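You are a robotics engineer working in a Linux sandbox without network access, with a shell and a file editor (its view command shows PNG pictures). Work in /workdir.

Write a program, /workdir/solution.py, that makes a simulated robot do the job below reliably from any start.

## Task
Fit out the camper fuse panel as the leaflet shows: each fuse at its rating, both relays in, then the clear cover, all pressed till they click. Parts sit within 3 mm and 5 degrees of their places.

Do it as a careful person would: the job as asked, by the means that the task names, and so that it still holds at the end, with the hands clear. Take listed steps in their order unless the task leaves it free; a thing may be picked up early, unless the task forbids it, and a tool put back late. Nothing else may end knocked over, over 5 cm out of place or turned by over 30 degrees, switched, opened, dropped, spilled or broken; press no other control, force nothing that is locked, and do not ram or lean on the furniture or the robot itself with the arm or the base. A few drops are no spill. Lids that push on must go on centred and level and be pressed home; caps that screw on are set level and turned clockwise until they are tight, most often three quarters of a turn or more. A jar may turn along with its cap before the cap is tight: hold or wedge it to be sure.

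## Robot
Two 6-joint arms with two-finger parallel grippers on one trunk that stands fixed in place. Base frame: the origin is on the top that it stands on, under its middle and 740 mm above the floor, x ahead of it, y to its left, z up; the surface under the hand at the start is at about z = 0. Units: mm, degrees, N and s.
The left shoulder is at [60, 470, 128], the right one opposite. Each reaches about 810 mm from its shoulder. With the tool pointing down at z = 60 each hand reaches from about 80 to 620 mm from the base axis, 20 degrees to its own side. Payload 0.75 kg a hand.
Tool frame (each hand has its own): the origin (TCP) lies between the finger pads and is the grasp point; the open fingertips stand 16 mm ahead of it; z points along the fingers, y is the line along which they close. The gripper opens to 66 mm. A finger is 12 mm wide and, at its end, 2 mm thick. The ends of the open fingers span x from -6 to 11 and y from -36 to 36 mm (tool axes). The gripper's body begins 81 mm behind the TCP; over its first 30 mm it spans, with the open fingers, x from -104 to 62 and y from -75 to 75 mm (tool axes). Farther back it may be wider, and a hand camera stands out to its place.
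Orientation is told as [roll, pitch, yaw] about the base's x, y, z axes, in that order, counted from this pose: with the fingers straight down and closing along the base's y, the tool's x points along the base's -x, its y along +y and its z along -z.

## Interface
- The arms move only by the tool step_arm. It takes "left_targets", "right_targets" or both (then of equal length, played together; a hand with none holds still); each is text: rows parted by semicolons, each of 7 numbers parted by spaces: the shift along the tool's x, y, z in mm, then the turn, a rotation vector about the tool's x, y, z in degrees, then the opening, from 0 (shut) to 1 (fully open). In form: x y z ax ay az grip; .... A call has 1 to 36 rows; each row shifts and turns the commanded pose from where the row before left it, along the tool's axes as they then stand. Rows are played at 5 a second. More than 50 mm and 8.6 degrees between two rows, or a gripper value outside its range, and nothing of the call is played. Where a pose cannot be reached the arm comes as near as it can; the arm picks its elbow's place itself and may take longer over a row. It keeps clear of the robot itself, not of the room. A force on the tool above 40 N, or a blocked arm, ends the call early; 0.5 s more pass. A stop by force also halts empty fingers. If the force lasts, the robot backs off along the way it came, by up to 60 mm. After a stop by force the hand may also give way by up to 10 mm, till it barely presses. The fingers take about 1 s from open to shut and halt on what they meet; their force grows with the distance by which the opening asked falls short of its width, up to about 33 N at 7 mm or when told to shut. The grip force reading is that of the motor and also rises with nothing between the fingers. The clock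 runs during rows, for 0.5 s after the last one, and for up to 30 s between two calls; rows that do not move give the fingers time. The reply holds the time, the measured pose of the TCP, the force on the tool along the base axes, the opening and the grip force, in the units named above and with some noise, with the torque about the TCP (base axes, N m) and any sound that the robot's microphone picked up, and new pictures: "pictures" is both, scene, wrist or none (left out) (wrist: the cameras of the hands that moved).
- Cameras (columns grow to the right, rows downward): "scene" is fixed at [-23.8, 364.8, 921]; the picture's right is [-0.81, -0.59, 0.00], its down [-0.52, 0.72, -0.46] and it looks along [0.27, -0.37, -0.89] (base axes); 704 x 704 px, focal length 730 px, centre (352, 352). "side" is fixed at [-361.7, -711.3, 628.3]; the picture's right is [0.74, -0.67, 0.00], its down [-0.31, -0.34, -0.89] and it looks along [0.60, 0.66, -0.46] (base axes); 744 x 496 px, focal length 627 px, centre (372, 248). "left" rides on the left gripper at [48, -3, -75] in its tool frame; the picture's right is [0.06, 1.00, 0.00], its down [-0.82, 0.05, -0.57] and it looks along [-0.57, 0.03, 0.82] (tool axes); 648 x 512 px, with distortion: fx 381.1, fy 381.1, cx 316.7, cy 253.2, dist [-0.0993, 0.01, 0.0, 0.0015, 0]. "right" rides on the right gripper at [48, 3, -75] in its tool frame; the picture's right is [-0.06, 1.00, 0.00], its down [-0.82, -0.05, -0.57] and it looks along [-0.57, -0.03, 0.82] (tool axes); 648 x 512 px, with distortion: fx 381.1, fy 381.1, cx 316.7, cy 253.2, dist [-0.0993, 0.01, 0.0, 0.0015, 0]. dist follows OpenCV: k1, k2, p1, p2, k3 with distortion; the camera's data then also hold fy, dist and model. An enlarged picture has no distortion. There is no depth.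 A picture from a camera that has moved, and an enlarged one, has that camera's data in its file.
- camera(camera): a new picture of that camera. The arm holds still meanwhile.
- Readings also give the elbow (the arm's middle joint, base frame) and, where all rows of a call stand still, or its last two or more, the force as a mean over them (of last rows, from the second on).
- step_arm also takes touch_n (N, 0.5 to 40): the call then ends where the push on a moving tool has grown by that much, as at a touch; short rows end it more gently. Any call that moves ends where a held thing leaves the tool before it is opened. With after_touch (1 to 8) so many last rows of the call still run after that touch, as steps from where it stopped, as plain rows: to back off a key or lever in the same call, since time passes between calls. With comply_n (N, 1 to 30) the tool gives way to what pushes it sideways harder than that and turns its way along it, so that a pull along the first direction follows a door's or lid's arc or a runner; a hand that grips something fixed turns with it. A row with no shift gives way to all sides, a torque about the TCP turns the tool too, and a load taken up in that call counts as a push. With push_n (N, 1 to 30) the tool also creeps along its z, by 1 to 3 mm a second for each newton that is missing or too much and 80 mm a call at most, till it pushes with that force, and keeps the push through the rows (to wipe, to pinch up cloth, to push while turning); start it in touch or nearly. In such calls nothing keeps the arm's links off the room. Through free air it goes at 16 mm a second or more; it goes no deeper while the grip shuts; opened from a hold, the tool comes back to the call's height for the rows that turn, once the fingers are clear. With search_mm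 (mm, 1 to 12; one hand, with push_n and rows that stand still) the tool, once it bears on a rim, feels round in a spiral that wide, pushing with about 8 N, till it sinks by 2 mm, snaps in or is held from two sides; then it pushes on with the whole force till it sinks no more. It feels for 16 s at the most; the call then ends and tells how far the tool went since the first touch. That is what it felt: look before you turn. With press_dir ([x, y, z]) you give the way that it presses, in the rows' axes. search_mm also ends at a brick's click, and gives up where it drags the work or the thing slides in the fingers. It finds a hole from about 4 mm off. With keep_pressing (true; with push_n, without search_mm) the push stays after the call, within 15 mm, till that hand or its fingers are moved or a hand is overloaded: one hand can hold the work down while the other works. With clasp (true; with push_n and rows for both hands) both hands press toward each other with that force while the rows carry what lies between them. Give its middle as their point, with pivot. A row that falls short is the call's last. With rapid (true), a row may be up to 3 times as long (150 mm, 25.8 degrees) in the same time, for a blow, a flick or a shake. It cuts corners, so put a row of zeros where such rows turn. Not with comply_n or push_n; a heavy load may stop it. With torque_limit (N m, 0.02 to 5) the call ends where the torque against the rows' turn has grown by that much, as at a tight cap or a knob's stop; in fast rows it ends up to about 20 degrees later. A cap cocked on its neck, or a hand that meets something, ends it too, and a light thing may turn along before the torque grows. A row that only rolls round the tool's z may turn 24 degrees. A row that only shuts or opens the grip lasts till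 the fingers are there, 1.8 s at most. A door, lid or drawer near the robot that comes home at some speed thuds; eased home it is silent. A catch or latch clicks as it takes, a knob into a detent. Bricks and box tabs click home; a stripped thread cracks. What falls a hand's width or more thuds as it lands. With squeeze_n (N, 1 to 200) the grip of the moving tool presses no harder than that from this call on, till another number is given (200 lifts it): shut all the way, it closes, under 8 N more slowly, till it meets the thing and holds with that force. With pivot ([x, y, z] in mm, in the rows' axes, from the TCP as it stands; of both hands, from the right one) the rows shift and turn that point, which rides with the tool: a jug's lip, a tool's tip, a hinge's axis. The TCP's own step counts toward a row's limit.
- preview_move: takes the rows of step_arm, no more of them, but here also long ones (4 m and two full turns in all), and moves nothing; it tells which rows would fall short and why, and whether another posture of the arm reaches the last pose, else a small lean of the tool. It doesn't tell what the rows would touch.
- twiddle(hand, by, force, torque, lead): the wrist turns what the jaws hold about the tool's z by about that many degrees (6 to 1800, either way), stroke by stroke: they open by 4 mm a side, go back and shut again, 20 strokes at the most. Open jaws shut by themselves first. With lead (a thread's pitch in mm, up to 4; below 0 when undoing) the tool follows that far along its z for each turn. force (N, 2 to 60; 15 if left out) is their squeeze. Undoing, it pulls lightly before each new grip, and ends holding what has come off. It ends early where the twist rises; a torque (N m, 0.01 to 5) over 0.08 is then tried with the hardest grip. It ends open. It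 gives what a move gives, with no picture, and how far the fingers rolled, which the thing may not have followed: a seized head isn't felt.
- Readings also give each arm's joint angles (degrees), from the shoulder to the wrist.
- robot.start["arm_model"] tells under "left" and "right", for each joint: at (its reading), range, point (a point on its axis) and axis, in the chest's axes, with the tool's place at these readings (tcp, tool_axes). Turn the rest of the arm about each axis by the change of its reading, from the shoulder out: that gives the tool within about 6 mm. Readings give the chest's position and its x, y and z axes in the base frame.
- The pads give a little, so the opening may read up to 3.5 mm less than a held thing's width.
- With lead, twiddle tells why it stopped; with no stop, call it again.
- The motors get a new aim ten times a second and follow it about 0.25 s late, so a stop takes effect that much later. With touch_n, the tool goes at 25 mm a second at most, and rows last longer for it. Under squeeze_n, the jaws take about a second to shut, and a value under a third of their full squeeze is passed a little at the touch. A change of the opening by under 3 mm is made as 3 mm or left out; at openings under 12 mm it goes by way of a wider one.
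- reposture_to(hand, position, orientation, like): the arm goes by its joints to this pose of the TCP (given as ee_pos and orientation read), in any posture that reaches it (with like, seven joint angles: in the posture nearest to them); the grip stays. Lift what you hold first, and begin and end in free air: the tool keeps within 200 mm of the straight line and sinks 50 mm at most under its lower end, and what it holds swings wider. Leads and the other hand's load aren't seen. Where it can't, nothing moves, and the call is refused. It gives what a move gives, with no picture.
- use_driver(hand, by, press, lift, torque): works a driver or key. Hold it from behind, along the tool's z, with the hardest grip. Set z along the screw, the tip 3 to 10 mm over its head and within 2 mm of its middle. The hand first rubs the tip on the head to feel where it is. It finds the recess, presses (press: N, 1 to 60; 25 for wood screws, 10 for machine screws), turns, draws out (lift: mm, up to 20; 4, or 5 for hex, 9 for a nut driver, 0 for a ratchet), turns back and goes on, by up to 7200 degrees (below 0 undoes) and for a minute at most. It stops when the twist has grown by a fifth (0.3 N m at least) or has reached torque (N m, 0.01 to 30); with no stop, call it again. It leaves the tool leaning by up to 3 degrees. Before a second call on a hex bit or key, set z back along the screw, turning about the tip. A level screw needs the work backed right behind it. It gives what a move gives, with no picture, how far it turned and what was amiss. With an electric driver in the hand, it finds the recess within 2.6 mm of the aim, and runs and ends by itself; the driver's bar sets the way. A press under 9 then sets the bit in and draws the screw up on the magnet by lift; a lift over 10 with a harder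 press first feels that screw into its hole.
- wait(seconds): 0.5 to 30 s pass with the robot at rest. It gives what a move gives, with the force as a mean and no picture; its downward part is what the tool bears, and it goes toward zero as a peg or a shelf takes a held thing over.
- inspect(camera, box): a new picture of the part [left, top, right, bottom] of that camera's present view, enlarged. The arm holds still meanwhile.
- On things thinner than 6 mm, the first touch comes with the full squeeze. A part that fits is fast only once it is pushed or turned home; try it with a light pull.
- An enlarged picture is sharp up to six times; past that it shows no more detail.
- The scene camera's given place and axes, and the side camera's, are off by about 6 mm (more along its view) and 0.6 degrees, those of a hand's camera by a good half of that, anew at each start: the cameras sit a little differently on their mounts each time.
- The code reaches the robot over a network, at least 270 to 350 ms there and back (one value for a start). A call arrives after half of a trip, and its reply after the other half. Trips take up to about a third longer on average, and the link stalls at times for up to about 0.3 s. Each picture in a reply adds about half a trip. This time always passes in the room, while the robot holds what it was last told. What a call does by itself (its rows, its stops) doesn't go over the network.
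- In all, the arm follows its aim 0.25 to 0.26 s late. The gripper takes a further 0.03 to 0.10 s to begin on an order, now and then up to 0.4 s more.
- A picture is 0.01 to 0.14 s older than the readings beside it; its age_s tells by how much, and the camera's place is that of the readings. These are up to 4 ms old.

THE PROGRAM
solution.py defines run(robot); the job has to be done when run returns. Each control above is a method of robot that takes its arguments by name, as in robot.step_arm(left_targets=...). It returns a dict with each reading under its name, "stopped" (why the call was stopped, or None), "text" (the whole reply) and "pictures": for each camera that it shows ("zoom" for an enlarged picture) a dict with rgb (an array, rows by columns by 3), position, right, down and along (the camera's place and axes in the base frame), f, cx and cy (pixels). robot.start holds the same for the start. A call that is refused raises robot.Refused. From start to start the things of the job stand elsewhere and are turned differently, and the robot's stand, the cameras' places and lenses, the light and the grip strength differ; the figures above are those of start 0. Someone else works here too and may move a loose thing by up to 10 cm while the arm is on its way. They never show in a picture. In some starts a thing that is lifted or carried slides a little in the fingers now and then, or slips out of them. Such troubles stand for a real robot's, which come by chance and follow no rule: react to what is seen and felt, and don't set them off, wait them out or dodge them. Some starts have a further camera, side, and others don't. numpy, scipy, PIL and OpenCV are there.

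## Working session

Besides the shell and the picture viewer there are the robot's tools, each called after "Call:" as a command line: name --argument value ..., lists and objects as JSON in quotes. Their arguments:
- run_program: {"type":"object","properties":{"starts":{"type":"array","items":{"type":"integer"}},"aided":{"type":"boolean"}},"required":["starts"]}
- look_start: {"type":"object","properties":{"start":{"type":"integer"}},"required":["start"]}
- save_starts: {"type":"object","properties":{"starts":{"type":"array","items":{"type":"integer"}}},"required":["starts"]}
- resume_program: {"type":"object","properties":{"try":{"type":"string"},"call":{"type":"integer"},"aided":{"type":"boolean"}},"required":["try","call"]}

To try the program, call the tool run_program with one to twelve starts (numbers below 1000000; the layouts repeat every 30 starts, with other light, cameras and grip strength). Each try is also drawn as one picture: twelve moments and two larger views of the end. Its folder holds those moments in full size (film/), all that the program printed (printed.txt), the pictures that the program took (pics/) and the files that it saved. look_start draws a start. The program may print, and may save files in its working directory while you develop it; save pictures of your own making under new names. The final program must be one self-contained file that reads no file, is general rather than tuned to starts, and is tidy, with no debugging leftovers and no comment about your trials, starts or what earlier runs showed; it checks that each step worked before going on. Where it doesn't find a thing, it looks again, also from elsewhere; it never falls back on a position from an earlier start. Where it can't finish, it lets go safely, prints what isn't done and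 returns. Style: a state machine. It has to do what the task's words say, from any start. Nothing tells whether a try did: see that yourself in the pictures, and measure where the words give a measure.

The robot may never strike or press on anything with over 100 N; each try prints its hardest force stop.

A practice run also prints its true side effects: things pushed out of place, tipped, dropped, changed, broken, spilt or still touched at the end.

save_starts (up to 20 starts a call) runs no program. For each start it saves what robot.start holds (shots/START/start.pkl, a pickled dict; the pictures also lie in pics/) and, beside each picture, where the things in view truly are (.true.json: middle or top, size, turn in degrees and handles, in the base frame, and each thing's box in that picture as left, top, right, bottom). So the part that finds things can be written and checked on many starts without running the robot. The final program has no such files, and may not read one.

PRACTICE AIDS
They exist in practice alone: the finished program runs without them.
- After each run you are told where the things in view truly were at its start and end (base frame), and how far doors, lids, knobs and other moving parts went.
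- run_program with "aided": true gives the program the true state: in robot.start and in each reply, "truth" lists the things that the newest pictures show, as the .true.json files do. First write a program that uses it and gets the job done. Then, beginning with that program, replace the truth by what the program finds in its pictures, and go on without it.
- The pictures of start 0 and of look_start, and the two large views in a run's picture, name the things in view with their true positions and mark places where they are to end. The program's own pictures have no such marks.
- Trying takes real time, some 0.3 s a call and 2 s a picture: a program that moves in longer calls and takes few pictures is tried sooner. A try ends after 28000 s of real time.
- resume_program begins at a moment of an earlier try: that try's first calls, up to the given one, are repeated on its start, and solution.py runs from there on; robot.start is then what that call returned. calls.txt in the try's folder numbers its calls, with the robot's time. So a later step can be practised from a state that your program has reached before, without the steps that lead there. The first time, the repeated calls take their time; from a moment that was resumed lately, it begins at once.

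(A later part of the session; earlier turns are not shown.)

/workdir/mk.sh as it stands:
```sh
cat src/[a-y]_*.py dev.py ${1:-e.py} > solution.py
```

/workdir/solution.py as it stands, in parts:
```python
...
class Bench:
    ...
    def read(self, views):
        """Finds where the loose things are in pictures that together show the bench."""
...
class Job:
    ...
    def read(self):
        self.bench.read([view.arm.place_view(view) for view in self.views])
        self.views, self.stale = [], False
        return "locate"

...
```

```bash
cd /workdir && cat src/b_view.py src/d_shape.py; cat lib.py sm.py ed.py
```

```text
# ---------------------------------------------------------------------------
# Pictures, and fitting the edges of a known shape to them
# ---------------------------------------------------------------------------
class View:
    """One picture with its lens; `pose` is where its camera is believed to be."""

    def __init__(self, picture):
        self.rgb = picture["rgb"].astype(np.float32)
        self.grey = self.rgb.mean(axis=2)
        self.size = np.array(self.grey.shape[::-1])
        self.focal = np.array([picture["f"], picture.get("fy", picture["f"])], float)
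        self.centre = np.array([picture["cx"], picture["cy"]], float) - 0.5
        self.dist = np.array(picture.get("dist", np.zeros(5)), float)
        axes = np.c_[picture["right"], picture["down"], picture["along"]]
        self.told = frame(Rotation.from_matrix(axes).as_matrix(), picture["position"])
        self.pose = self.told
        self.hidden = np.zeros(self.grey.shape, np.uint8)

    def project(self, points):
        """Pixels of points that are given in the camera's axes."""
        xy = points[..., :2] / np.maximum(points[..., 2:], 1.0)
        if self.dist.any():
            k1, k2, p1, p2, k3 = self.dist
            x, y = xy[..., 0], xy[..., 1]
            r2 = np.minimum(x * x + y * y, 2.0)
            gain = 1 + r2 * (k1 + r2 * (k2 + r2 * k3))
            xy = np.stack([x * gain + 2 * p1 * x * y + p2 * (r2 + 2 * x * x),
                           y * gain + 2 * p2 * x * y + p1 * (r2 + 2 * y * y)], -1)
        return xy * self.focal + self.centre

    def pixels(self, pose, points):
        """Pixels of the points of a thing with this pose in the room."""
        return self.project(apply(inv(self.pose) @ pose, points))

    def rays(self, pixels):
        pixels = (np.asarray(pixels, float) - self.centre) / self.focal
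        xy = cv2.undistortPoints(pixels.reshape(-1, 1, 2), np.eye(3), self.dist)[:, 0]
        return np.c_[xy, np.ones(len(xy))]

    def ground(self, pixels, z):
        """Where the rays through these pixels meet the level z."""
        rays = self.rays(pixels) @ self.pose[:3, :3].T
        eye = self.pose[:3, 3]
        return eye + rays * ((z - eye[2]) / np.minimum(rays[:, 2:], -0.05))

    def shows(self, pixels, margin=2):
        inside = ((pixels >= margin) & (pixels <= self.size - 1 - margin)).all(-1)
        at = np.clip(np.rint(pixels), 0, self.size - 1).astype(int)
        return inside & (self.hidden[at[..., 1], at[..., 0]] == 0)

    def hide(self, pose, points, margin=0):
        """Marks the hull of these points as something that blocks the view."""
        points = apply(inv(self.pose) @ pose, points)
        shares = np.linspace(0, 0.5, 9)[:, None, None, None]
        points = (points + shares * (points[:, None] - points)).reshape(-1, 3)
        points = points[(points[:, 2] > 5) & (norm(points[:, :2], axis=1) < 1.9 * points[:, 2])]
        if len(points) > 2:
            outline = cv2.convexHull(np.rint(self.project(points)).astype(np.int32))
            cv2.fillConvexPoly(self.hidden, outline, 1)
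            cv2.polylines(self.hidden, [outline], True, 1, int(2 * margin) + 1)

    def without(self, pose, points):
        """A copy in which a thing is hidden, if its pose is known."""
        view = copy.copy(self)
        view.hidden = self.hidden.copy()
        if pose is not None:
            view.hide(pose, points, 3)
        return view

    def plan(self, image, pose, xs, ys, z):
        """The level z of a thing as seen from straight above, and what of it is shown."""
        x, y = np.meshgrid(xs, ys, indexing="ij")
        pixels = self.pixels(pose, np.stack([x, y, np.full_like(x, z)], -1))
        return sample(image, pixels), self.shows(pixels)


def sample(image, pixels):
    pixels = np.asarray(pixels, np.float32)
    grid = pixels if pixels.ndim == 3 else pixels.reshape(-1, 1, 2)
    values = cv2.remap(image, grid, None, cv2.INTER_LINEAR, borderMode=cv2.BORDER_REPLICATE)
    return values.reshape(pixels.shape[:-1] + image.shape[2:])


def blur(image, sigma):
    return cv2.GaussianBlur(image, (0, 0), sigma)


def corners(low, high):
    return np.array(list(itertools.product(*zip(low, high))), float)


def peak_offset(before, at, after):
    """Where the parabola through three samples peaks, from the middle one."""
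    return np.clip(0.5 * (before - after) / np.minimum(before - 2 * at + after, -1e-9), -0.5, 0.5)


def outline_points(polygon, spacing, trim=1.0):
    """Points along a closed polygon, and the direction of the side at each."""
    points, directions = [], []
    for a, b in zip(polygon, np.roll(polygon, -1, axis=0)):
        length = norm(b - a)
        steps = np.linspace(trim, length - trim, max(2, int(length / spacing)))
        points.append(a + np.outer(steps, (b - a) / length))
        directions.append(np.tile((b - a) / length, (len(steps), 1)))
    return np.vstack(points), np.vstack(directions)


def cross_profiles(view, image, pose, points, directions, reach, middle=None):
    """The picture's values across the model's edges; the normals point away from `middle`."""
    pixels = view.pixels(pose, points)
    along = view.pixels(pose, points + 0.1 * directions) - pixels
    along /= np.maximum(norm(along, axis=1, keepdims=True), 1e-9)
    normals = along[:, ::-1] * [1, -1]
    if middle is not None:
        normals *= np.sign(((pixels - view.pixels(pose, middle)) * normals).sum(1))[:, None]
    grid = pixels[:, None] + np.arange(-reach, reach + 1)[:, None] * normals[:, None]
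    values = sum(sample(image, grid + side * along[:, None]) for side in (-1.5, 0, 1.5)) / 3
    return pixels, normals, values, view.shows(grid)


def best_steps(strength, shown, least):
    """Offset of the strongest step in each profile (near ones preferred), and if it counts."""
    count = strength.shape[1]
    offsets = np.arange(count) - (count - 1) / 2
    usable = shown[:, :-2] & shown[:, 2:]
    best = (strength * usable * (1 - 0.4 * (offsets / offsets[-1]) ** 2)).argmax(1)
    at = np.clip(best, 1, count - 2)
    row = np.arange(len(at))
    good = (best == at) & (strength[row, at] > least) & usable[row, at - 1] & usable[row, at + 1]
    return offsets[at] + peak_offset(*(strength[row, at + k] for k in (-1, 0, 1))), good


def solve_pose(view, pose, points, targets, normals, prior, sigma, noise, weights=1.0):
    """Moves a pose till its points lie on the targets along the normals, held by a prior."""
    sigma = np.asarray(sigma, float)
    for _ in range(4):
        def misfit(six):
            return ((view.pixels(pose @ untwist(six), points) - targets) * normals).sum(1) / noise
        error = misfit(np.zeros(6))
        slope = np.stack([(misfit(step) - error) / 1e-3 for step in 1e-3 * np.eye(6)], 1)
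        trust = weights / (1 + (error / 2) ** 2)
        firmness = slope.T @ (slope * trust[:, None]) + np.diag(sigma ** -2)
        pull = slope.T @ (trust * error) + twist(inv(prior) @ pose) / sigma ** 2
        pose = pose @ untwist(-np.linalg.solve(firmness, pull))
    error = ((view.pixels(pose, points) - targets) * normals).sum(1)
    return pose, error, firmness


# ---------------------------------------------------------------------------
# Parts as sets of rounded boxes, and fitting them to pictures
# ---------------------------------------------------------------------------
CUBE_TURNS = [frame(turn) for turn in Rotation.create_group("O").as_matrix().round()]


def surface_points(low, high, spacing):
    axes = [np.linspace(a, b, int((b - a) / spacing) + 2) for a, b in zip(low, high)]
    points = np.array(list(itertools.product(*axes)))
    return points[((points == low) | (points == high)).any(axis=1)]


def box_edges(low, high, radius, eye, spacing, creases):
    """Points on a rounded box's outline as seen from `eye`, and their edges' directions.

    With `creases`, the edges between two faces in view count too.
    """
    low, high = np.add(low, radius), np.subtract(high, radius)
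    points, directions = [], []
    for axis in range(3):
        i, j = (axis + 1) % 3, (axis + 2) % 3
        for si, sj in itertools.product((-1, 1), repeat=2):
            corner, outward = np.zeros((2, 3))
            corner[i], corner[j] = (low, high)[si > 0][i], (low, high)[sj > 0][j]
            outward[i], outward[j] = si, sj
            faces = ((eye - corner) * outward > 0).sum()
            if faces == 1:
                across = np.cross(np.eye(3)[axis], eye - corner)
                outward = across * np.sign(across @ outward)
            elif not (faces and creases):
                continue
            count = max(1, int((high[axis] - low[axis]) / spacing))
            steps = low[axis] + (high[axis] - low[axis]) * (np.arange(count) + 0.5) / count
            points.append(corner + radius * outward / norm(outward) + np.outer(steps, np.eye(3)[axis]))
            directions.append(np.tile(np.eye(3)[axis], (count, 1)))
    return np.vstack(points), np.vstack(directions)


def crosses_box(points, eye, low, high):
    """Whether the lines of sight through the points pass through a box."""
    rays = points - eye
    rays[abs(rays) < 1e-9] = 1e-9
    ends = np.sort([(np.array(low) - eye) / rays, (np.array(high) - eye) / rays], axis=0)
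    return ends[0].max(axis=1) < ends[1].min(axis=1)


class Shape:
    """A body of rounded boxes with its origin under its middle, and the pins below it."""

    def __init__(self, boxes, pins=(), mark=None):
        self.boxes, self.pins, self.mark = boxes, pins, mark
        self.points = np.vstack([corners(low, high) for low, high, _ in boxes])
        self.low, self.high = self.points.min(axis=0), self.points.max(axis=0)
        self.middle, self.size = (self.low + self.high) / 2, self.high - self.low
        self.pin_length = max([-low[2] for low, _ in pins], default=0.0)
        self.all_points = np.vstack([self.points] + [corners(*pin) for pin in pins])
        self.travel = self.pin_length or DECK_Z - LABEL_Z
        self.hull = np.vstack([self.all_points, surface_points(self.low, self.high, 30)])
        self.twins = [np.eye(4)] if mark is not None else [np.eye(4), flat(0, 0, 180)]

    def centre(self, pose):
        return apply(pose, self.middle)

    def placed(self, turn, centre):
        """The pose with this turn that has the body's middle at `centre`."""
        return frame(turn[:3, :3], centre) @ shift(*-self.middle)

    def foot(self, pose):
        """The height of the body's lowest point."""
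        return apply(pose, self.points)[:, 2].min()

    def look_alikes(self):
        """The turns about its middle that leave the body's outline about the same."""
        return [turn for turn in CUBE_TURNS
                if abs(abs(turn[:3, :3]) @ self.size - self.size).max() < 4]

    def edges(self, view, pose, spacing, creases=False):
        """Points on the edges in view, the edges' directions, and their boxes' middles."""
        eye = (inv(pose) @ view.pose)[:3, 3]
        found = []
        for box in self.boxes:
            points, directions = box_edges(*box, eye, spacing, creases)
            free = np.ones(len(points), bool)
            for other in self.boxes:
                if other is not box:
                    free &= ~crosses_box(points, eye, other[0], other[1])
            middle = np.tile(np.add(box[0], box[1]) / 2, (len(points), 1))
            found.append(np.hstack([points, directions, middle])[free])
        if creases and self.mark is not None and eye[2] > self.high[2] + 10:
            points, directions = outline_points(self.mark, spacing)
            found.append(np.hstack([points, directions, np.tile(self.mark.mean(0), (len(points), 1))]))
        return np.split(np.vstack(found), 3, axis=1)


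def stencil(size, polygons):
    """An image in which the convex hulls of these sets of pixels are filled."""
    image = np.zeros(size[::-1], np.uint8)
    for pixels in polygons:
        hull = cv2.convexHull(np.rint(np.clip(pixels, -2e3, 2e3) * 8).astype(np.int32))
        cv2.fillConvexPoly(image, hull, 1, cv2.LINE_8, 3)
    return image


def disc(radius):
    return cv2.getStructuringElement(cv2.MORPH_ELLIPSE, (2 * int(radius) + 1,) * 2)


def ramp(values, zero, one):
    return np.clip((values - zero) / (one - zero), 0, 1)


class Finder:
    """Finds a shape in an image that is made from a view. Reaches are in mm."""

    creases = False
    reaches = (2.5, 1.5, 0.8, 0.5, 0.4)

    def __init__(self, view, image, shape):
        self.view, self.image, self.shape = view, image, shape

    def match(self, poses, reach):
        """The best of these poses, each slid across the line of sight, and its score up to 1."""
        view, shape = self.view, self.shape
        centre = shape.centre(poses[0])
        grain = 1.5 if shape.size.max() < 50 else 0.6
        zoom = grain * apply(inv(view.pose), centre)[2] / view.focal[0]
        origin = view.pixels(np.eye(4), centre)
        extent = max(abs(view.pixels(pose, shape.points) - origin).max() for pose in poses)
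        half, slack = int(min(extent * zoom, 250)) + 5, int(reach * grain)
        steps = np.arange(-half - slack, half + slack + 1) / zoom
        grid = origin + np.stack(np.meshgrid(steps, steps), -1)
        evidence = self.evidence(sample(blur(self.image, 0.4 / zoom), grid), view.shows(grid))
        best = (-np.inf, None, None, 1)
        for pose in poses:
            scores, full = self.scores(evidence, pose, 2 * half + 1, lambda points: (
                view.pixels(pose, points) - origin) * zoom + half)
            at = np.unravel_index(scores.argmax(), scores.shape)
            if scores[at] > best[0]:
                best = (scores[at], pose, at, full)
        score, pose, (r, c), full = best
        pixel = view.pixels(pose, shape.middle) + (np.array([c, r]) - slack) / zoom
        depth = apply(inv(view.pose) @ pose, shape.middle)[2]
        return shape.placed(pose, apply(view.pose, view.rays(pixel)[0] * depth)), score / full

    def fit(self, pose, sigma, reaches=None):
        """Fits a pose, turning it about the middle; also gives the share of the edges found."""
        view, shape = self.view, self.shape
        prior = pose = pose @ shift(*shape.middle)
        back = shift(*-shape.middle)
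        pixels_per_mm = view.focal[0] / norm((inv(view.pose) @ pose)[:3, 3])
        for reach in reaches or self.reaches:
            reach = max(3, int(reach * pixels_per_mm))
            points, directions, middles = shape.edges(view, pose @ back, 1.0, self.creases)
            pixels, normals, values, shown = cross_profiles(view, self.image, pose @ back, points,
                                                            directions, reach, middles)
            offsets, good = best_steps(self.strength(values[:, :-2] - values[:, 2:]), shown, 0.12)
            if good.sum() < 12:
                return prior @ back, 0.0
            pose, error, _ = solve_pose(view, pose, points[good] - shape.middle,
                                        (pixels + offsets[:, None] * normals)[good], normals[good],
                                        prior, sigma, 0.12 * reach)
        close = abs(error) < max(1.0, 0.2 * pixels_per_mm)
        return pose @ back, close.sum() / max(shown[:, reach].sum(), 0.5 * len(points))


class AreaFinder(Finder):
    """For an image in which the shape is light and all else is dark."""

    def strength(self, steps):
        return steps

    def evidence(self, patch, shown):
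        return ((2 * patch - 1) * shown).astype(np.float32)

    def scores(self, evidence, pose, size, project):
        inside = stencil((size, size), [project(self.shape.points)])
        around = cv2.dilate(inside, disc(4)) - inside
        filled = cv2.matchTemplate(evidence, inside.astype(np.float32), cv2.TM_CCORR)
        spilt = cv2.matchTemplate(np.maximum(evidence, 0), around.astype(np.float32), cv2.TM_CCORR)
        return filled - 0.5 * spilt, inside.sum()


class EdgeFinder(Finder):
    """For a shape whose faces may be lighter or darker than what lies beside them."""

    creases = True
    reaches = (1.2, 0.8, 0.5, 0.4)
    HEADINGS = np.arange(12) * np.pi / 12

    def __init__(self, view, shape, pose):
        softness = max(0.8, 0.2 * view.focal[0] / norm(shape.centre(pose) - view.pose[:3, 3]))
        self.gain = np.hypot(softness, 1.2)
        super().__init__(view, self.gain * np.log(blur(view.rgb, softness) + 12), shape)

    def strength(self, steps):
        return norm(steps, axis=2)

    def evidence(self, patch, shown):
        """For each heading, how clearly an edge runs that way."""
        down, right = np.gradient(blur(patch, 0.7) / self.gain, axis=(0, 1))
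        slopes = np.array([norm(down * np.cos(a) - right * np.sin(a), axis=2) for a in self.HEADINGS])
        return np.sqrt(ramp(slopes - np.roll(slopes, 6, axis=0), 0.01, 0.12)) * shown

    def scores(self, evidence, pose, size, project):
        points, directions, _ = self.shape.edges(self.view, pose, self.shape.size.max() / 16, True)
        pixels = project(points)
        x, y = (project(points + directions) - pixels).T
        headings = np.rint(np.arctan2(y, x) / self.HEADINGS[1]).astype(int) % 12
        span = evidence.shape[1] - size + 1
        places = np.clip(np.rint(pixels), 0, size - 1).astype(int)
        return sum(evidence[h, r:r + span, c:c + span] for h, (c, r) in zip(headings, places)), len(points)
import glob,pickle,json,os,sys,time
for _f in sorted(glob.glob('/workdir/src/[a-y]_*.py')): exec(compile(open(_f).read(),_f,'exec'))
from show import mosaic
np.set_printoptions(suppress=True,precision=2,linewidth=170)
def start(i): return pickle.load(open(f'/workdir/shots/{i}/start.pkl','rb'))
def truth(i):
    T={}
    for f in glob.glob(f'/workdir/shots/{i}/pics/*.true.json'):
        for t in json.load(open(f))['things']: T[(t['name'],tuple(t['centre']))]=t
    return list(T.values())
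def loadpic(f):
    p={k:(np.array(v) if isinstance(v,list) else v) for k,v in json.load(open(f[:-4]+'.json')).items()}; p['rgb']=cv2.imread(f)[...,::-1].copy(); return p
def bgr(v): return np.ascontiguousarray(v.rgb[...,::-1].astype(np.uint8))
def drawpts(im,uv,c=(0,0,255),r=1):
    for p in np.reshape(uv,(-1,2)):
        if abs(p).max()<5000: cv2.circle(im,tuple(int(x) for x in np.rint(p*16)),r*16,c,-1,cv2.LINE_AA,4)
PAN={0:(350,-50),1:(400,-100),2:(350,-50),3:(350,-100),4:(350,-100),5:(350,-150),6:(350,-100),7:(400,-100),8:(400,-150),9:(400,-100),10:(350,0),11:(400,-50),12:(400,-50),13:(400,-50),14:(400,-50),15:(350,-50),16:(400,-50),17:(400,0),18:(400,-100),19:(350,-50),20:(400,0),21:(400,-50),22:(400,-50),23:(400,-150),24:(400,-100),25:(400,-50),26:(400,0),27:(400,0),28:(400,-100),29:(400,-50)}
def views(run):
    out=[]
    for d in pickle.load(open(f'/workdir/runs/{run}/views.pkl','rb')):
        v=View.__new__(View); v.__dict__.update(d); v.rgb=v.rgb.astype(np.float32); v.grey=v.rgb.mean(2); out.append(v)
    return out
def state(run): return pickle.load(open(f'/workdir/runs/{run}/state.pkl','rb'))
R15=['015_start2','015_start9','015_start22','015_start57','015_start48']
def cviews(run):
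    V=views(run); S=state(run)
    for h in('left','right','scene'):
        vs=[v for v in V if v.side==h]
        if vs and not hasattr(vs[0],'bench'):
            w=bench_colour([v for v in vs if v.tag in('high','cal','scene')])
            for v in vs: v.bench=w
    for v in V:
        if v.side!='scene':
            a=Arm.__new__(Arm); a.__dict__.update(S[0][v.side]); a.linkage=Linkage.__new__(Linkage); a.linkage.__dict__.update(S[0][v.side]['linkage']); a.bench_colour=v.bench; a.place_view(v)
    return V
PAL=dict(wood=(90,90,60),brown=(20,60,110),clear=(200,160,120),grey=(220,220,220),red=(0,0,255),orange=(0,140,255),yellow=(0,255,255),green=(0,255,0),blue=(255,0,0),purple=(255,0,200))
def classes(v):
    im=np.zeros(v.rgb.shape,np.uint8)
    for c,p in PAL.items(): im[likeness(v,c)>.5]=p
    return im
def drawshape(v,shape,P,im=None,k=1):
    im=bgr(v) if im is None else im
    drawpts(im,v.pixels(P,shape.edges(v,P,1.5,shape is RELAY)[0]),(0,0,255),1)
    for p in shape.pins: cv2.polylines(im,[cv2.convexHull(v.pixels(P,corners(*p)).astype(np.int32))],True,(255,0,0))
    if shape.mark is not None: cv2.polylines(im,[v.pixels(P,shape.mark).astype(np.int32)],True,(0,255,0))
    return im

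class FakeRobot:
    def __init__(s,i): s.start=start(i)
def truebench(i):
    r=FakeRobot(i); A=[Arm(r,h) for h in('left','right')]; B=Bench(A); T=truth(i); B.panel=flat(*PAN[i],0)
    g=lambda n:[t for t in T if n in t['name']]
    t=g('leaflet')[0]; B.leaflet=flat(*t['centre'][:2],t['yaw']+90)@shift(-96.5)
    B.holders=[(sh,flat(*t['centre'][:2],t['yaw']+90)) for n,sh in(('fuse holder',FUSE_HOLDER),('relay holder',RELAY_HOLDER)) for t in g(n)]
    rel=g('cube')
    for p in B.parts+[B.spare]:
        p.rough=False
        if p.shape is FUSE: t=g(p.colour)[0]; p.pose=flat(*t['centre'][:2],t['yaw']+90,20)
        elif p.shape is COVER: t=g('cover')[0]; p.pose=flat(*t['centre'][:2],t['yaw']+90)
        else:
            t=rel.pop(0); p.pose=shift(*t['centre'])@flat(0,0,t['yaw']+90)@(frame((-90,0,0)) if t['tilt'] else np.eye(4))@shift(z=-7)
    B.wood=np.ones((len(MAP_X),len(MAP_Y)))
    return A,B

# ---- dev pickles offline
_src=open('/workdir/dev.py').read(); exec(compile(_src,'dev.py','exec'))
def rv(run,n): return load(f'/workdir/runs/{run}/st/v{n:04d}.pkl')
def rs(run,n,state='*'): return load(sorted(glob.glob(f'/workdir/runs/{run}/st/{n:04d}_{state}.pkl'),key=os.path.getmtime)[0])
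import sys,re,os
import glob
for r in [os.path.basename(x) for a in sys.argv[1:] for x in sorted(glob.glob('runs/'+a+('' if '_' in a else '_*')))]:
    print('==',r); out=[]; line=''; F='F0'
    for l in open(f'runs/{r}/log.txt' if os.path.exists(f'runs/{r}/log.txt') else f'runs/{r}/printed.txt'):
        l=l.rstrip()
        m=re.match(r'\[(\d+)\] t=(\d+) (\w+) (.*?) ?(left|right)?$',l)
        if m:
            if m[3]=='next_part': out.append(line); line=''; continue
            if not line: line=f'{m[4]} t={m[2]}:'
            if m[3] not in('plan','carry','read'): line+=f' {m[3][:3].upper()}{m[1]}'
        elif 'find_part' in l or 'fit_cover' in l or 'find_cover' in l: line+=' q'+re.search(r'q=(\S+)',l)[1][1:]
        elif 'find_again' in l and 'None' in l: line+=' !again'
        elif 'find_held' in l:
            v=re.search(r'\[(.*)\]',l)
            if not v: line+=' !held'
            else:
                v=[float(x) for x in v[1].split()]; a=max(map(abs,v[:3])); b=max(map(abs,v[3:]))
                if a>4 or b>2.5: line+=f' slip({a:.0f}d,{b:.0f}mm)'
        elif l.strip().startswith('plan '): w=l.split(); line+=f' {w[1][0]}{w[2]}>{w[4]}/{w[8]}'+('' if 'final' in l else 'S')
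        elif 'SHORT' in l: line+=' short'
        elif '####' in l: line+=' '+l.strip()
        elif 'SEEK' in l: v=[float(x) for x in re.findall(r'-?\d+\.\d*',l)]; line+=f' seek({v[6]:.1f},{v[7]:.1f},z{v[5]:.1f})'
        elif 'PRESS' in l: w=l.split(); line+=f' h{float(w[2]):.1f}/{F}'; F='F0'
        elif re.match(r'\s+F\d',l): F=max(F,l.split()[0],key=lambda x:int(x[1:]))
        elif 'EXC' in l or 'REFUSED' in l or 'Not done' in l or 'Error' in l: line+=' <<'+l.strip()[:90]+'>>'
        elif '!!' in l:
            for k,t in(('snap','snap'),('pop','POP'),('thud','THUD'),('passed its limit','STOP'),('blocked','BLOCK'),('left the','LOST'),('repo','repo'),('as much as','t/o')):
                if k in l.replace('stopped','') : line+=' '+t
    out.append(line); print('\n'.join(out))
import re
def sub(f,a,b):
    f='src/'+f if not f.endswith('dev.py') else f
    s=open(f).read(); assert s.count(a)==1,(f,a[:60],s.count(a)); open(f,'w').write(s.replace(a,b))
def setdef(f,name,new):
    """replace a def (function or method) by name"""
    f='src/'+f; s=open(f).read()
    m=list(re.finditer(r'^( *)def '+name+r'\(',s,re.M)); assert len(m)==1,(name,len(m)); m=m[0]
    ind=m.group(1); rest=s[m.end():]
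    e=re.search(r'\n+(?= {0,%d}[^ \n])'%len(ind),rest)
    end=m.end()+(e.start() if e else len(rest.rstrip('\n')))
    open(f,'w').write(s[:m.start()]+new.strip('\n')+s[end:])
```

```bash
cd /workdir && cat src/c_panel.py; for s in 13 18 19 20; do echo == $s; grep -n -E "DROP|GAVE" runs/040_start$s/log.txt; done
```

```text
# ---------------------------------------------------------------------------
# The panel. Its axes: x to the terminals, y toward the first fuse, z up from the bench
# ---------------------------------------------------------------------------
DECK_Z = 29.0
LABEL_Z = 21.0
FUSE_Y = [103.0, 72.0, 41.0, 10.0, -21.0]
RELAY_Y = [-60.0, -100.0]
LABEL = np.array([(x, y, LABEL_Z) for x, y in
                  ((-40.6, -125.1), (-25.5, -125.1), (-25.5, 125.1), (-40.6, 125.1))])
SLOT_SIZES = [(10.7, 3.8), (9.1, 3.8), (3.8, 9.1)]
RELAY_PINS = [(1.0, 8.4, 1), (1.0, -8.4, 1), (-7.8, 0.0, 1), (9.0, 0.0, 2)]
SLOTS = [(x, y, 0) for y in FUSE_Y for x in (-8.35, 8.35)]
SLOTS += [(x, y + dy, kind) for y in RELAY_Y for x, dy, kind in RELAY_PINS]
BLOOM = 0.25  # pixels by which white spreads into black
SLOT_POINTS = np.array([(x, y, DECK_Z) for x, y, _ in SLOTS])


def slot_template(size, scale, softness):
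    """The light rim of a slot, as seen from above."""
    x, y = (np.arange(-n, n + 1) / scale for n in ((np.array(size) / 2 + 1.3) * scale).astype(int))

    def fill(inset):
        return np.outer(*(np.clip((s / 2 - inset - abs(v)) * scale + 0.5, 0, 1)
                          for s, v in zip(size, (x, y))))
    return blur((fill(0) - fill(0.85)).astype(np.float32), softness * scale)


def find_slots(view, pose, reach, scale):
    """Each slot's match with its rim, over a square of this reach round its expected place."""
    steps = int(reach * scale)
    mm_per_pixel = norm((inv(view.pose) @ pose)[:3, 3]) / view.focal[0]
    templates = [slot_template(size, scale, max(0.3, 0.8 * mm_per_pixel)) for size in SLOT_SIZES]
    maps = []
    for x, y, kind in SLOTS:
        template = templates[kind]
        xs, ys = (np.arange(-n, n + 1) / scale for n in np.array(template.shape) // 2 + steps)
        patch, shown = view.plan(view.grey, pose, x + xs, y + ys, DECK_Z)
        match = cv2.matchTemplate(patch, template, cv2.TM_CCOEFF_NORMED)
        contrast = cv2.matchTemplate(patch, template - template.mean(), cv2.TM_CCORR)
        contrast /= template.var() * template.size
        lost = cv2.matchTemplate((~shown).astype(np.float32), np.ones_like(template), cv2.TM_CCORR)
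        maps.append(np.where((lost < 0.5) & (contrast > 25), match, 0))
    return np.array(maps)


def vote_panel(view, guess, reach):
    """The guess shifted, turned and drawn nearer or farther, so that most slots match."""
    maps = np.maximum(find_slots(view, guess, reach, 2) - 0.3, 0)
    maps = [cv2.dilate(m, np.ones((5, 5))) + 0.2 * m for m in maps]
    steps = (np.arange(len(maps[0])) - len(maps[0]) // 2) / 2
    doubt = 0.015 * np.hypot(steps[:, None], steps)
    turns = min(7, int(reach / 5))
    best = (-np.inf,)
    for yaw, zoom in itertools.product(range(-turns, turns + 1), range(-turns, turns + 1, 2)):
        moved = apply(flat(0, 0, yaw), SLOT_POINTS) * (1 + zoom / 100) - SLOT_POINTS
        votes = sum(np.roll(m, np.rint(-2 * way[:2]).astype(int), (0, 1)) for m, way in zip(maps, moved))
        votes = votes - doubt - 0.03 * np.hypot(yaw, zoom)
        r, c = np.unravel_index(votes.argmax(), votes.shape)
        best = max(best, (votes[r, c], steps[r], steps[c], yaw, zoom))
    _, x, y, yaw, zoom = best
    pose = guess @ flat(x, y, yaw)
    return shift(*((view.pose[:3, 3] - apply(pose, DECK_Z * UP)) * zoom / (100 + zoom))) @ pose


def track_panel(view, guess, reach, sigma):
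    """The panel's pose from a guess within `reach`; with it the slots seen and the firmness."""
    pose = vote_panel(view, guess, reach)
    edge_points, edge_directions = outline_points(LABEL, 5.0, 2.0)
    pixels_per_mm = view.focal[0] / norm((inv(view.pose) @ pose)[:3, 3])
    for span, scale, least in ((3.5, 3, 0.55), (1.5, 5, 0.65), (0.8, 6, 0.7)):
        seen, targets = [], []
        for i, match in enumerate(find_slots(view, pose, span, scale)):
            r, c = np.array(np.unravel_index(match[1:-1, 1:-1].argmax(),
                                             np.array(match.shape) - 2)) + 1
            if match[r, c] > least and match[r - 1:r + 2, c - 1:c + 2].min() > 0:
                offset = np.array([r + peak_offset(*match[r - 1:r + 2, c]),
                                   c + peak_offset(*match[r, c - 1:c + 2])]) - len(match) // 2
                seen.append(i)
                targets.append(view.pixels(pose, SLOT_POINTS[i] + np.r_[offset / scale, 0]))
        pixels, normals, values, shown = cross_profiles(
            view, view.grey, pose, edge_points, edge_directions,
            int(max(4, 0.8 * span * pixels_per_mm)), LABEL.mean(0))
        offsets, good = best_steps(values[:, :-2] - values[:, 2:], shown, 35)
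        if len(seen) < 2 or good.sum() < 8:
            return None
        points = np.vstack([np.repeat(SLOT_POINTS[seen], 2, axis=0), edge_points[good]])
        targets = np.vstack([np.repeat(targets, 2, axis=0),
                             (pixels + (offsets[:, None] - BLOOM) * normals)[good]])
        normals = np.vstack([np.tile(np.eye(2), (len(seen), 1)), normals[good]])
        weights = np.r_[np.ones(2 * len(seen)), np.full(good.sum(), 0.3)]
        pose, error, firmness = solve_pose(view, pose, points, targets, normals, guess, sigma,
                                           0.25 * span, weights)
    if np.median(abs(error)) > 0.5 or np.median(abs(error[:2 * len(seen)])) > 0.6:
        return None
    return pose, seen, firmness


def panel_guesses(view, count=3):
    """Likely poses of the panel anywhere on the bench, by its white strip on a black body."""
    cell = 2.0
    light = np.log(blur(view.rgb.min(axis=2), 0.7) + 15)
    x, y = np.meshgrid(np.arange(-44, 27, cell), np.arange(-134, 135, cell), indexing="ij")
    strip = (x > LABEL[0, 0]) & (x < LABEL[1, 0]) & (abs(y) < LABEL[2, 1])
    template = blur(strip.astype(np.float32), 0.7)
    xs, ys = np.arange(-260, 261, cell), np.arange(-460, 461, cell)
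    found = []
    for yaw in range(-60, 61, 2):
        grid = flat(330, -50, yaw)
        image, shown = view.plan(light, grid, xs, ys, LABEL_Z)
        image[~shown] = np.median(light)
        match = cv2.matchTemplate(image, template, cv2.TM_CCOEFF_NORMED)
        contrast = cv2.matchTemplate(image, template - template.mean(), cv2.TM_CCORR)
        match *= np.clip(contrast / (template.var() * template.size), 0, 1)
        r, c = np.unravel_index(match.argmax(), match.shape)
        found.append((match[r, c], grid @ shift(xs[r] - x[0, 0], ys[c] - y[0, 0])))
    found.sort(key=lambda item: -item[0])
    return [pose for score, pose in found[:count] if score > 0.35]

== 13
20:#### DROP [347.  57.  79.]
30:#### GAVE UP 30 A fuse
43:#### DROP [388.  18.  87.]
185:#### DROP [307. 187. 107.]
250:#### DROP [395. -42. 108.]
321:#### GAVE UP 60 A fuse
455:#### DROP [ 490. -365.  102.]
525:#### GAVE UP cover
== 18
84:#### DROP [392. -49. 146.]
194:#### GAVE UP 20 A fuse
207:#### DROP [393. -88. 150.]
224:#### GAVE UP 60 A fuse
244:#### DROP [365. 117.  65.]
308:#### DROP [195. -80.  58.]
371:#### DROP [276. -78.  58.]
420:#### DROP [ 404. -133.  121.]
572:#### GAVE UP cover
== 19
80:#### DROP [249. 175.  83.]
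160:#### DROP [324. -52. 108.]
176:#### GAVE UP 40 A fuse
189:#### DROP [ 140. -161.   93.]
236:#### DROP [ 310. -253.   53.]
== 20
20:#### DROP [192.  21.  68.]
30:#### GAVE UP 30 A fuse
43:#### DROP [208. -15.  98.]
141:#### DROP [154. 118. 108.]
204:#### DROP [230.  68.  98.]
281:#### DROP [310.  -8.  84.]
297:#### GAVE UP 40 A fuse
310:#### DROP [ 253. -223.   56.]
424:#### DROP [376. -31. 130.]
627:#### GAVE UP cover
```

```bash
cd /workdir && cat e.py && sh mk.sh && python -c "import ast;ast.parse(open('solution.py').read())" && python -m pyflakes solution.py 2>/dev/null | head; wc -l solution.py
```

```text
2310 solution.py
```

Call:
run_program --starts '[20,23,24,25,26,27,28,29]' --aided true

```text
start 20: the program ran to its end; ended at 928 s after 446 calls; force stops 0; side effects: none; picture: runs/042_start20/film.png
truly, at the start (base frame, mm): blue blade fuse middle [133.0, 170.0, 24.0], turned -73.0 degrees; yellow blade fuse middle [144.0, 132.0, 24.0], turned -73.0 degrees; orange blade fuse middle [168.0, 56.0, 24.0], turned -73.0 degrees; green blade fuse middle [180.0, 17.0, 24.0], turned -73.0 degrees; red blade fuse middle [192.0, -21.0, 24.0], turned -73.0 degrees; cube relay middle [192.0, -157.0, 14.0], turned 124.0 degrees; cube relay middle [293.0, -206.0, 14.0], turned -29.0 degrees; clear fuse cover middle [387.0, -332.0, 20.0], turned 148.0 degrees; relay holder middle [275.0, -75.0, 10.0], turned -90.0 degrees; purple blade fuse middle [156.0, 94.0, 24.0], turned -73.0 degrees; leaflet middle [570.0, 11.0, 133.0], turned -94.0 degrees; fuse holder middle [162.0, 75.0, 10.0], turned -73.0 degrees
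truly, at the end (base frame, mm): blue blade fuse middle [400.0, 10.0, 35.0], turned -90.0 degrees; yellow blade fuse middle [400.0, 41.0, 34.0], turned 90.0 degrees; orange blade fuse middle [400.0, -21.0, 35.0], turned 90.0 degrees; green blade fuse middle [400.0, 103.0, 34.0], turned 90.0 degrees; red blade fuse middle [400.0, 72.0, 34.0], turned 90.0 degrees; cube relay middle [400.0, -100.0, 37.0], turned -90.0 degrees; cube relay middle [400.0, -60.0, 37.0], turned -90.0 degrees; clear fuse cover middle [400.0, 0.0, 42.0], turned 90.0 degrees; safety goggles middle [670.0, -500.0, 37.0], turned -76.0 degrees

start 23: the program ran to its end; ended at 1123 s after 522 calls; force stops 0; side effects: none; picture: runs/042_start23/film.png
truly, at the start (base frame, mm): blue blade fuse middle [321.0, 139.0, 24.0], turned -118.0 degrees; yellow blade fuse middle [302.0, 104.0, 24.0], turned -118.0 degrees; orange blade fuse middle [264.0, 33.0, 24.0], turned -118.0 degrees; green blade fuse middle [246.0, -2.0, 24.0], turned -118.0 degrees; red blade fuse middle [227.0, -38.0, 24.0], turned -118.0 degrees; cube relay middle [242.0, -120.0, 14.0], turned -75.0 degrees; cube relay middle [134.0, -221.0, 14.0], turned 149.0 degrees; clear fuse cover middle [364.0, -367.0, 20.0], turned -176.0 degrees; purple blade fuse middle [283.0, 68.0, 24.0], turned -118.0 degrees; fuse holder middle [274.0, 51.0, 10.0], turned -118.0 degrees; relay holder middle [275.0, -225.0, 10.0], turned -90.0 degrees; leaflet middle [621.0, -233.0, 133.0], turned -90.0 degrees
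truly, at the end (base frame, mm): blue blade fuse middle [400.0, -140.0, 35.0], turned -90.0 degrees; yellow blade fuse middle [400.0, -109.0, 34.0], turned -90.0 degrees; orange blade fuse middle [400.0, -171.0, 34.0], turned -90.0 degrees; green blade fuse middle [400.0, -47.0, 34.0], turned -90.0 degrees; red blade fuse middle [400.0, -78.0, 34.0], turned -90.0 degrees; cube relay middle [400.0, -210.0, 37.0], turned -90.0 degrees; cube relay middle [400.0, -250.0, 38.0], turned -90.0 degrees; clear fuse cover middle [400.0, -150.0, 42.0], turned 90.0 degrees; relay holder middle [275.0, -225.0, 10.0], turned -90.0 degrees; leaflet middle [621.0, -233.0, 133.0], turned -90.0 degrees

start 24: the program ran to its end; ended at 1108 s after 523 calls; force stops 0; side effects: none; picture: runs/042_start24/film.png
truly, at the start (base frame, mm): blue blade fuse middle [360.0, 212.0, 24.0], turned -106.0 degrees; yellow blade fuse middle [349.0, 174.0, 24.0], turned -106.0 degrees; orange blade fuse middle [326.0, 97.0, 24.0], turned -106.0 degrees; green blade fuse middle [315.0, 59.0, 24.0], turned -106.0 degrees; red blade fuse middle [304.0, 20.0, 24.0], turned -106.0 degrees; cube relay middle [286.0, -74.0, 14.0], turned -80.0 degrees; cube relay middle [328.0, -224.0, 14.0], turned 87.0 degrees; clear fuse cover middle [433.0, -383.0, 20.0], turned -110.0 degrees; purple blade fuse middle [337.0, 135.0, 24.0], turned -106.0 degrees; fuse holder middle [332.0, 116.0, 10.0], turned -106.0 degrees; relay holder middle [276.0, -233.0, 10.0], turned -79.0 degrees; leaflet middle [669.0, -21.0, 133.0], turned -89.0 degrees
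truly, at the end (base frame, mm): blue blade fuse middle [400.0, -90.0, 34.0], turned 90.0 degrees; yellow blade fuse middle [400.0, -59.0, 34.0], turned -90.0 degrees; orange blade fuse middle [400.0, -121.0, 35.0], turned -90.0 degrees; green blade fuse middle [400.0, 3.0, 34.0], turned 90.0 degrees; red blade fuse middle [400.0, -28.0, 34.0], turned -90.0 degrees; cube relay middle [400.0, -160.0, 37.0], turned -90.0 degrees; cube relay middle [400.0, -200.0, 37.0], turned -90.0 degrees; clear fuse cover middle [400.0, -100.0, 42.0], turned 90.0 degrees; relay holder middle [275.0, -233.0, 10.0], turned -79.0 degrees; purple blade fuse middle [338.0, 135.0, 24.0], turned -106.0 degrees; safety goggles middle [670.0, -600.0, 37.0], turned -76.0 degrees

start 25: the program ran to its end; ended at 928 s after 451 calls; force stops 0; side effects: none; picture: runs/042_start25/film.png
truly, at the start (base frame, mm): blue blade fuse middle [245.0, 235.0, 24.0], turned -97.0 degrees; yellow blade fuse middle [240.0, 195.0, 24.0], turned -97.0 degrees; orange blade fuse middle [231.0, 116.0, 24.0], turned -97.0 degrees; green blade fuse middle [226.0, 76.0, 24.0], turned -97.0 degrees; red blade fuse middle [221.0, 36.0, 24.0], turned -97.0 degrees; cube relay middle [174.0, -54.0, 14.0], turned -26.0 degrees; cube relay middle [222.0, -228.0, 14.0], turned 178.0 degrees; clear fuse cover middle [373.0, -380.0, 20.0], turned -103.0 degrees; relay holder middle [275.0, -125.0, 10.0], turned -90.0 degrees; purple blade fuse middle [235.0, 156.0, 24.0], turned -97.0 degrees; leaflet middle [553.0, 61.0, 133.0], turned -90.0 degrees; fuse holder middle [233.0, 136.0, 10.0], turned -97.0 degrees
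truly, at the end (base frame, mm): blue blade fuse middle [400.0, -40.0, 34.0], turned -90.0 degrees; yellow blade fuse middle [400.0, -9.0, 34.0], turned -90.0 degrees; orange blade fuse middle [400.0, -71.0, 35.0], turned -90.0 degrees; green blade fuse middle [400.0, 53.0, 34.0], turned -90.0 degrees; red blade fuse middle [400.0, 22.0, 34.0], turned -90.0 degrees; cube relay middle [400.0, -110.0, 37.0], turned -90.0 degrees; cube relay middle [399.0, -150.0, 38.0], turned -90.0 degrees; clear fuse cover middle [400.0, -50.0, 42.0], turned 90.0 degrees; purple blade fuse middle [239.0, 154.0, 24.0], turned -96.0 degrees; safety goggles middle [670.0, -550.0, 37.0], turned -76.0 degrees; relay holder middle [275.0, -125.0, 10.0], turned -90.0 degrees; fuse holder middle [237.0, 134.0, 10.0], turned -96.0 degrees

start 26: the program ran to its end; ended at 1023 s after 486 calls; force stops 0; side effects: none; picture: runs/042_start26/film.png
truly, at the start (base frame, mm): blue blade fuse middle [137.0, 186.0, 24.0], turned -85.0 degrees; yellow blade fuse middle [141.0, 146.0, 24.0], turned -85.0 degrees; orange blade fuse middle [148.0, 66.0, 24.0], turned -85.0 degrees; green blade fuse middle [152.0, 26.0, 24.0], turned -85.0 degrees; red blade fuse middle [155.0, -13.0, 24.0], turned -85.0 degrees; cube relay middle [315.0, 42.0, 14.0], turned 173.0 degrees; cube relay middle [334.0, -126.0, 14.0], turned -151.0 degrees; clear fuse cover middle [319.0, -326.0, 20.0], turned -66.0 degrees; relay holder middle [275.0, -75.0, 10.0], turned -90.0 degrees; purple blade fuse middle [144.0, 106.0, 24.0], turned -85.0 degrees; fuse holder middle [146.0, 86.0, 10.0], turned -85.0 degrees; leaflet middle [635.0, 141.0, 133.0], turned -98.0 degrees
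truly, at the end (base frame, mm): blue blade fuse middle [400.0, 10.0, 35.0], turned -90.0 degrees; yellow blade fuse middle [400.0, 41.0, 34.0], turned 90.0 degrees; orange blade fuse middle [400.0, -21.0, 34.0], turned -90.0 degrees; green blade fuse middle [400.0, 103.0, 34.0], turned 90.0 degrees; red blade fuse middle [400.0, 72.0, 34.0], turned 90.0 degrees; cube relay middle [400.0, -100.0, 37.0], turned -91.0 degrees; cube relay middle [400.0, -60.0, 37.0], turned -90.0 degrees; clear fuse cover middle [400.0, 0.0, 42.0], turned 90.0 degrees; safety goggles middle [670.0, -500.0, 37.0], turned -76.0 degrees

start 27: the program ran to its end; ended at 1153 s after 563 calls; force stops 0; side effects: none; picture: runs/042_start27/film.png
truly, at the start (base frame, mm): blue blade fuse middle [149.0, 174.0, 24.0], turned -87.0 degrees; yellow blade fuse middle [151.0, 134.0, 24.0], turned -87.0 degrees; orange blade fuse middle [155.0, 54.0, 24.0], turned -87.0 degrees; green blade fuse middle [157.0, 14.0, 24.0], turned -87.0 degrees; red blade fuse middle [158.0, -26.0, 24.0], turned -87.0 degrees; cube relay middle [284.0, 53.0, 14.0], turned 78.0 degrees; cube relay middle [332.0, -128.0, 14.0], turned -121.0 degrees; clear fuse cover middle [408.0, -285.0, 20.0], turned 141.0 degrees; relay holder middle [275.0, -75.0, 10.0], turned -90.0 degrees; purple blade fuse middle [153.0, 94.0, 24.0], turned -87.0 degrees; fuse holder middle [154.0, 74.0, 10.0], turned -87.0 degrees; leaflet middle [618.0, 47.0, 133.0], turned -86.0 degrees
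truly, at the end (base frame, mm): blue blade fuse middle [400.0, 10.0, 35.0], turned -90.0 degrees; yellow blade fuse middle [400.0, 41.0, 34.0], turned -90.0 degrees; orange blade fuse middle [400.0, -21.0, 34.0], turned 90.0 degrees; green blade fuse middle [400.0, 103.0, 34.0], turned 90.0 degrees; red blade fuse middle [400.0, 72.0, 34.0], turned 90.0 degrees; cube relay middle [400.0, -59.0, 38.0], turned -90.0 degrees; cube relay middle [400.0, -100.0, 37.0], turned -90.0 degrees; clear fuse cover middle [400.0, 0.0, 42.0], turned -90.0 degrees; safety goggles middle [670.0, -500.0, 37.0], turned -76.0 degrees

start 28: the program ran to its end; ended at 682 s after 277 calls; force stops 0; side effects: none; picture: runs/042_start28/film.png
truly, at the start (base frame, mm): blue blade fuse middle [232.0, 151.0, 24.0], turned -104.0 degrees; yellow blade fuse middle [223.0, 112.0, 24.0], turned -104.0 degrees; orange blade fuse middle [203.0, 34.0, 24.0], turned -104.0 degrees; green blade fuse middle [194.0, -4.0, 24.0], turned -104.0 degrees; red blade fuse middle [184.0, -43.0, 24.0], turned -104.0 degrees; cube relay middle [319.0, -39.0, 14.0], turned 175.0 degrees; cube relay middle [189.0, -119.0, 14.0], turned -96.0 degrees; clear fuse cover middle [328.0, -338.0, 20.0], turned 9.0 degrees; relay holder middle [275.0, -175.0, 10.0], turned -90.0 degrees; purple blade fuse middle [213.0, 73.0, 24.0], turned -104.0 degrees; fuse holder middle [208.0, 54.0, 10.0], turned -104.0 degrees; leaflet middle [585.0, 14.0, 133.0], turned -99.0 degrees
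truly, at the end (base frame, mm): blue blade fuse middle [232.0, 151.0, 24.0], turned -104.0 degrees; yellow blade fuse middle [223.0, 112.0, 24.0], turned -104.0 degrees; orange blade fuse middle [203.0, 35.0, 24.0], turned -104.0 degrees; green blade fuse middle [317.0, 109.0, 4.0], turned 86.0 degrees; red blade fuse middle [184.0, -43.0, 24.0], turned -104.0 degrees; cube relay middle [319.0, -39.0, 14.0], turned 175.0 degrees; cube relay middle [189.0, -119.0, 14.0], turned -96.0 degrees; clear fuse cover middle [328.0, -338.0, 20.0], turned 9.0 degrees; relay holder middle [275.0, -175.0, 10.0], turned -90.0 degrees; safety goggles middle [670.0, -600.0, 37.0], turned -76.0 degrees
Not done: 30 A fuse
Not done: 50 A fuse
Not done: 20 A fuse
Not done: 60 A fuse
Not done: 40 A fuse
Not done: first relay
Not done: second relay
Not done: cover

start 29: the program ran to its end; ended at 916 s after 439 calls; force stops 0; side effects: none; picture: runs/042_start29/film.png
truly, at the start (base frame, mm): blue blade fuse middle [305.0, 219.0, 24.0], turned -98.0 degrees; yellow blade fuse middle [299.0, 180.0, 24.0], turned -98.0 degrees; orange blade fuse middle [287.0, 101.0, 24.0], turned -98.0 degrees; green blade fuse middle [282.0, 61.0, 24.0], turned -98.0 degrees; red blade fuse middle [276.0, 21.0, 24.0], turned -98.0 degrees; cube relay middle [173.0, -19.0, 14.0], turned -163.0 degrees; cube relay middle [420.0, -240.0, 14.0], turned 116.0 degrees; clear fuse cover middle [486.0, -368.0, 20.0], turned -160.0 degrees; purple blade fuse middle [293.0, 140.0, 24.0], turned -98.0 degrees; fuse holder middle [290.0, 120.0, 10.0], turned -98.0 degrees; relay holder middle [275.0, -125.0, 10.0], turned -90.0 degrees; leaflet middle [633.0, 51.0, 133.0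], turned -91.0 degrees
truly, at the end (base frame, mm): blue blade fuse middle [400.0, -40.0, 34.0], turned 90.0 degrees; yellow blade fuse middle [400.0, -9.0, 35.0], turned -90.0 degrees; orange blade fuse middle [400.0, -71.0, 34.0], turned -90.0 degrees; green blade fuse middle [400.0, 53.0, 34.0], turned -90.0 degrees; red blade fuse middle [400.0, 22.0, 35.0], turned -90.0 degrees; cube relay middle [400.0, -110.0, 37.0], turned -90.0 degrees; cube relay middle [400.0, -150.0, 37.0], turned -90.0 degrees; clear fuse cover middle [400.0, -50.0, 42.0], turned 90.0 degrees; purple blade fuse middle [293.0, 141.0, 24.0], turned -99.0 degrees; safety goggles middle [670.0, -550.0, 37.0], turned -76.0 degrees; relay holder middle [275.0, -125.0, 10.0], turned -90.0 degrees; fuse holder middle [290.0, 121.0, 10.0], turned -99.0 degrees
```

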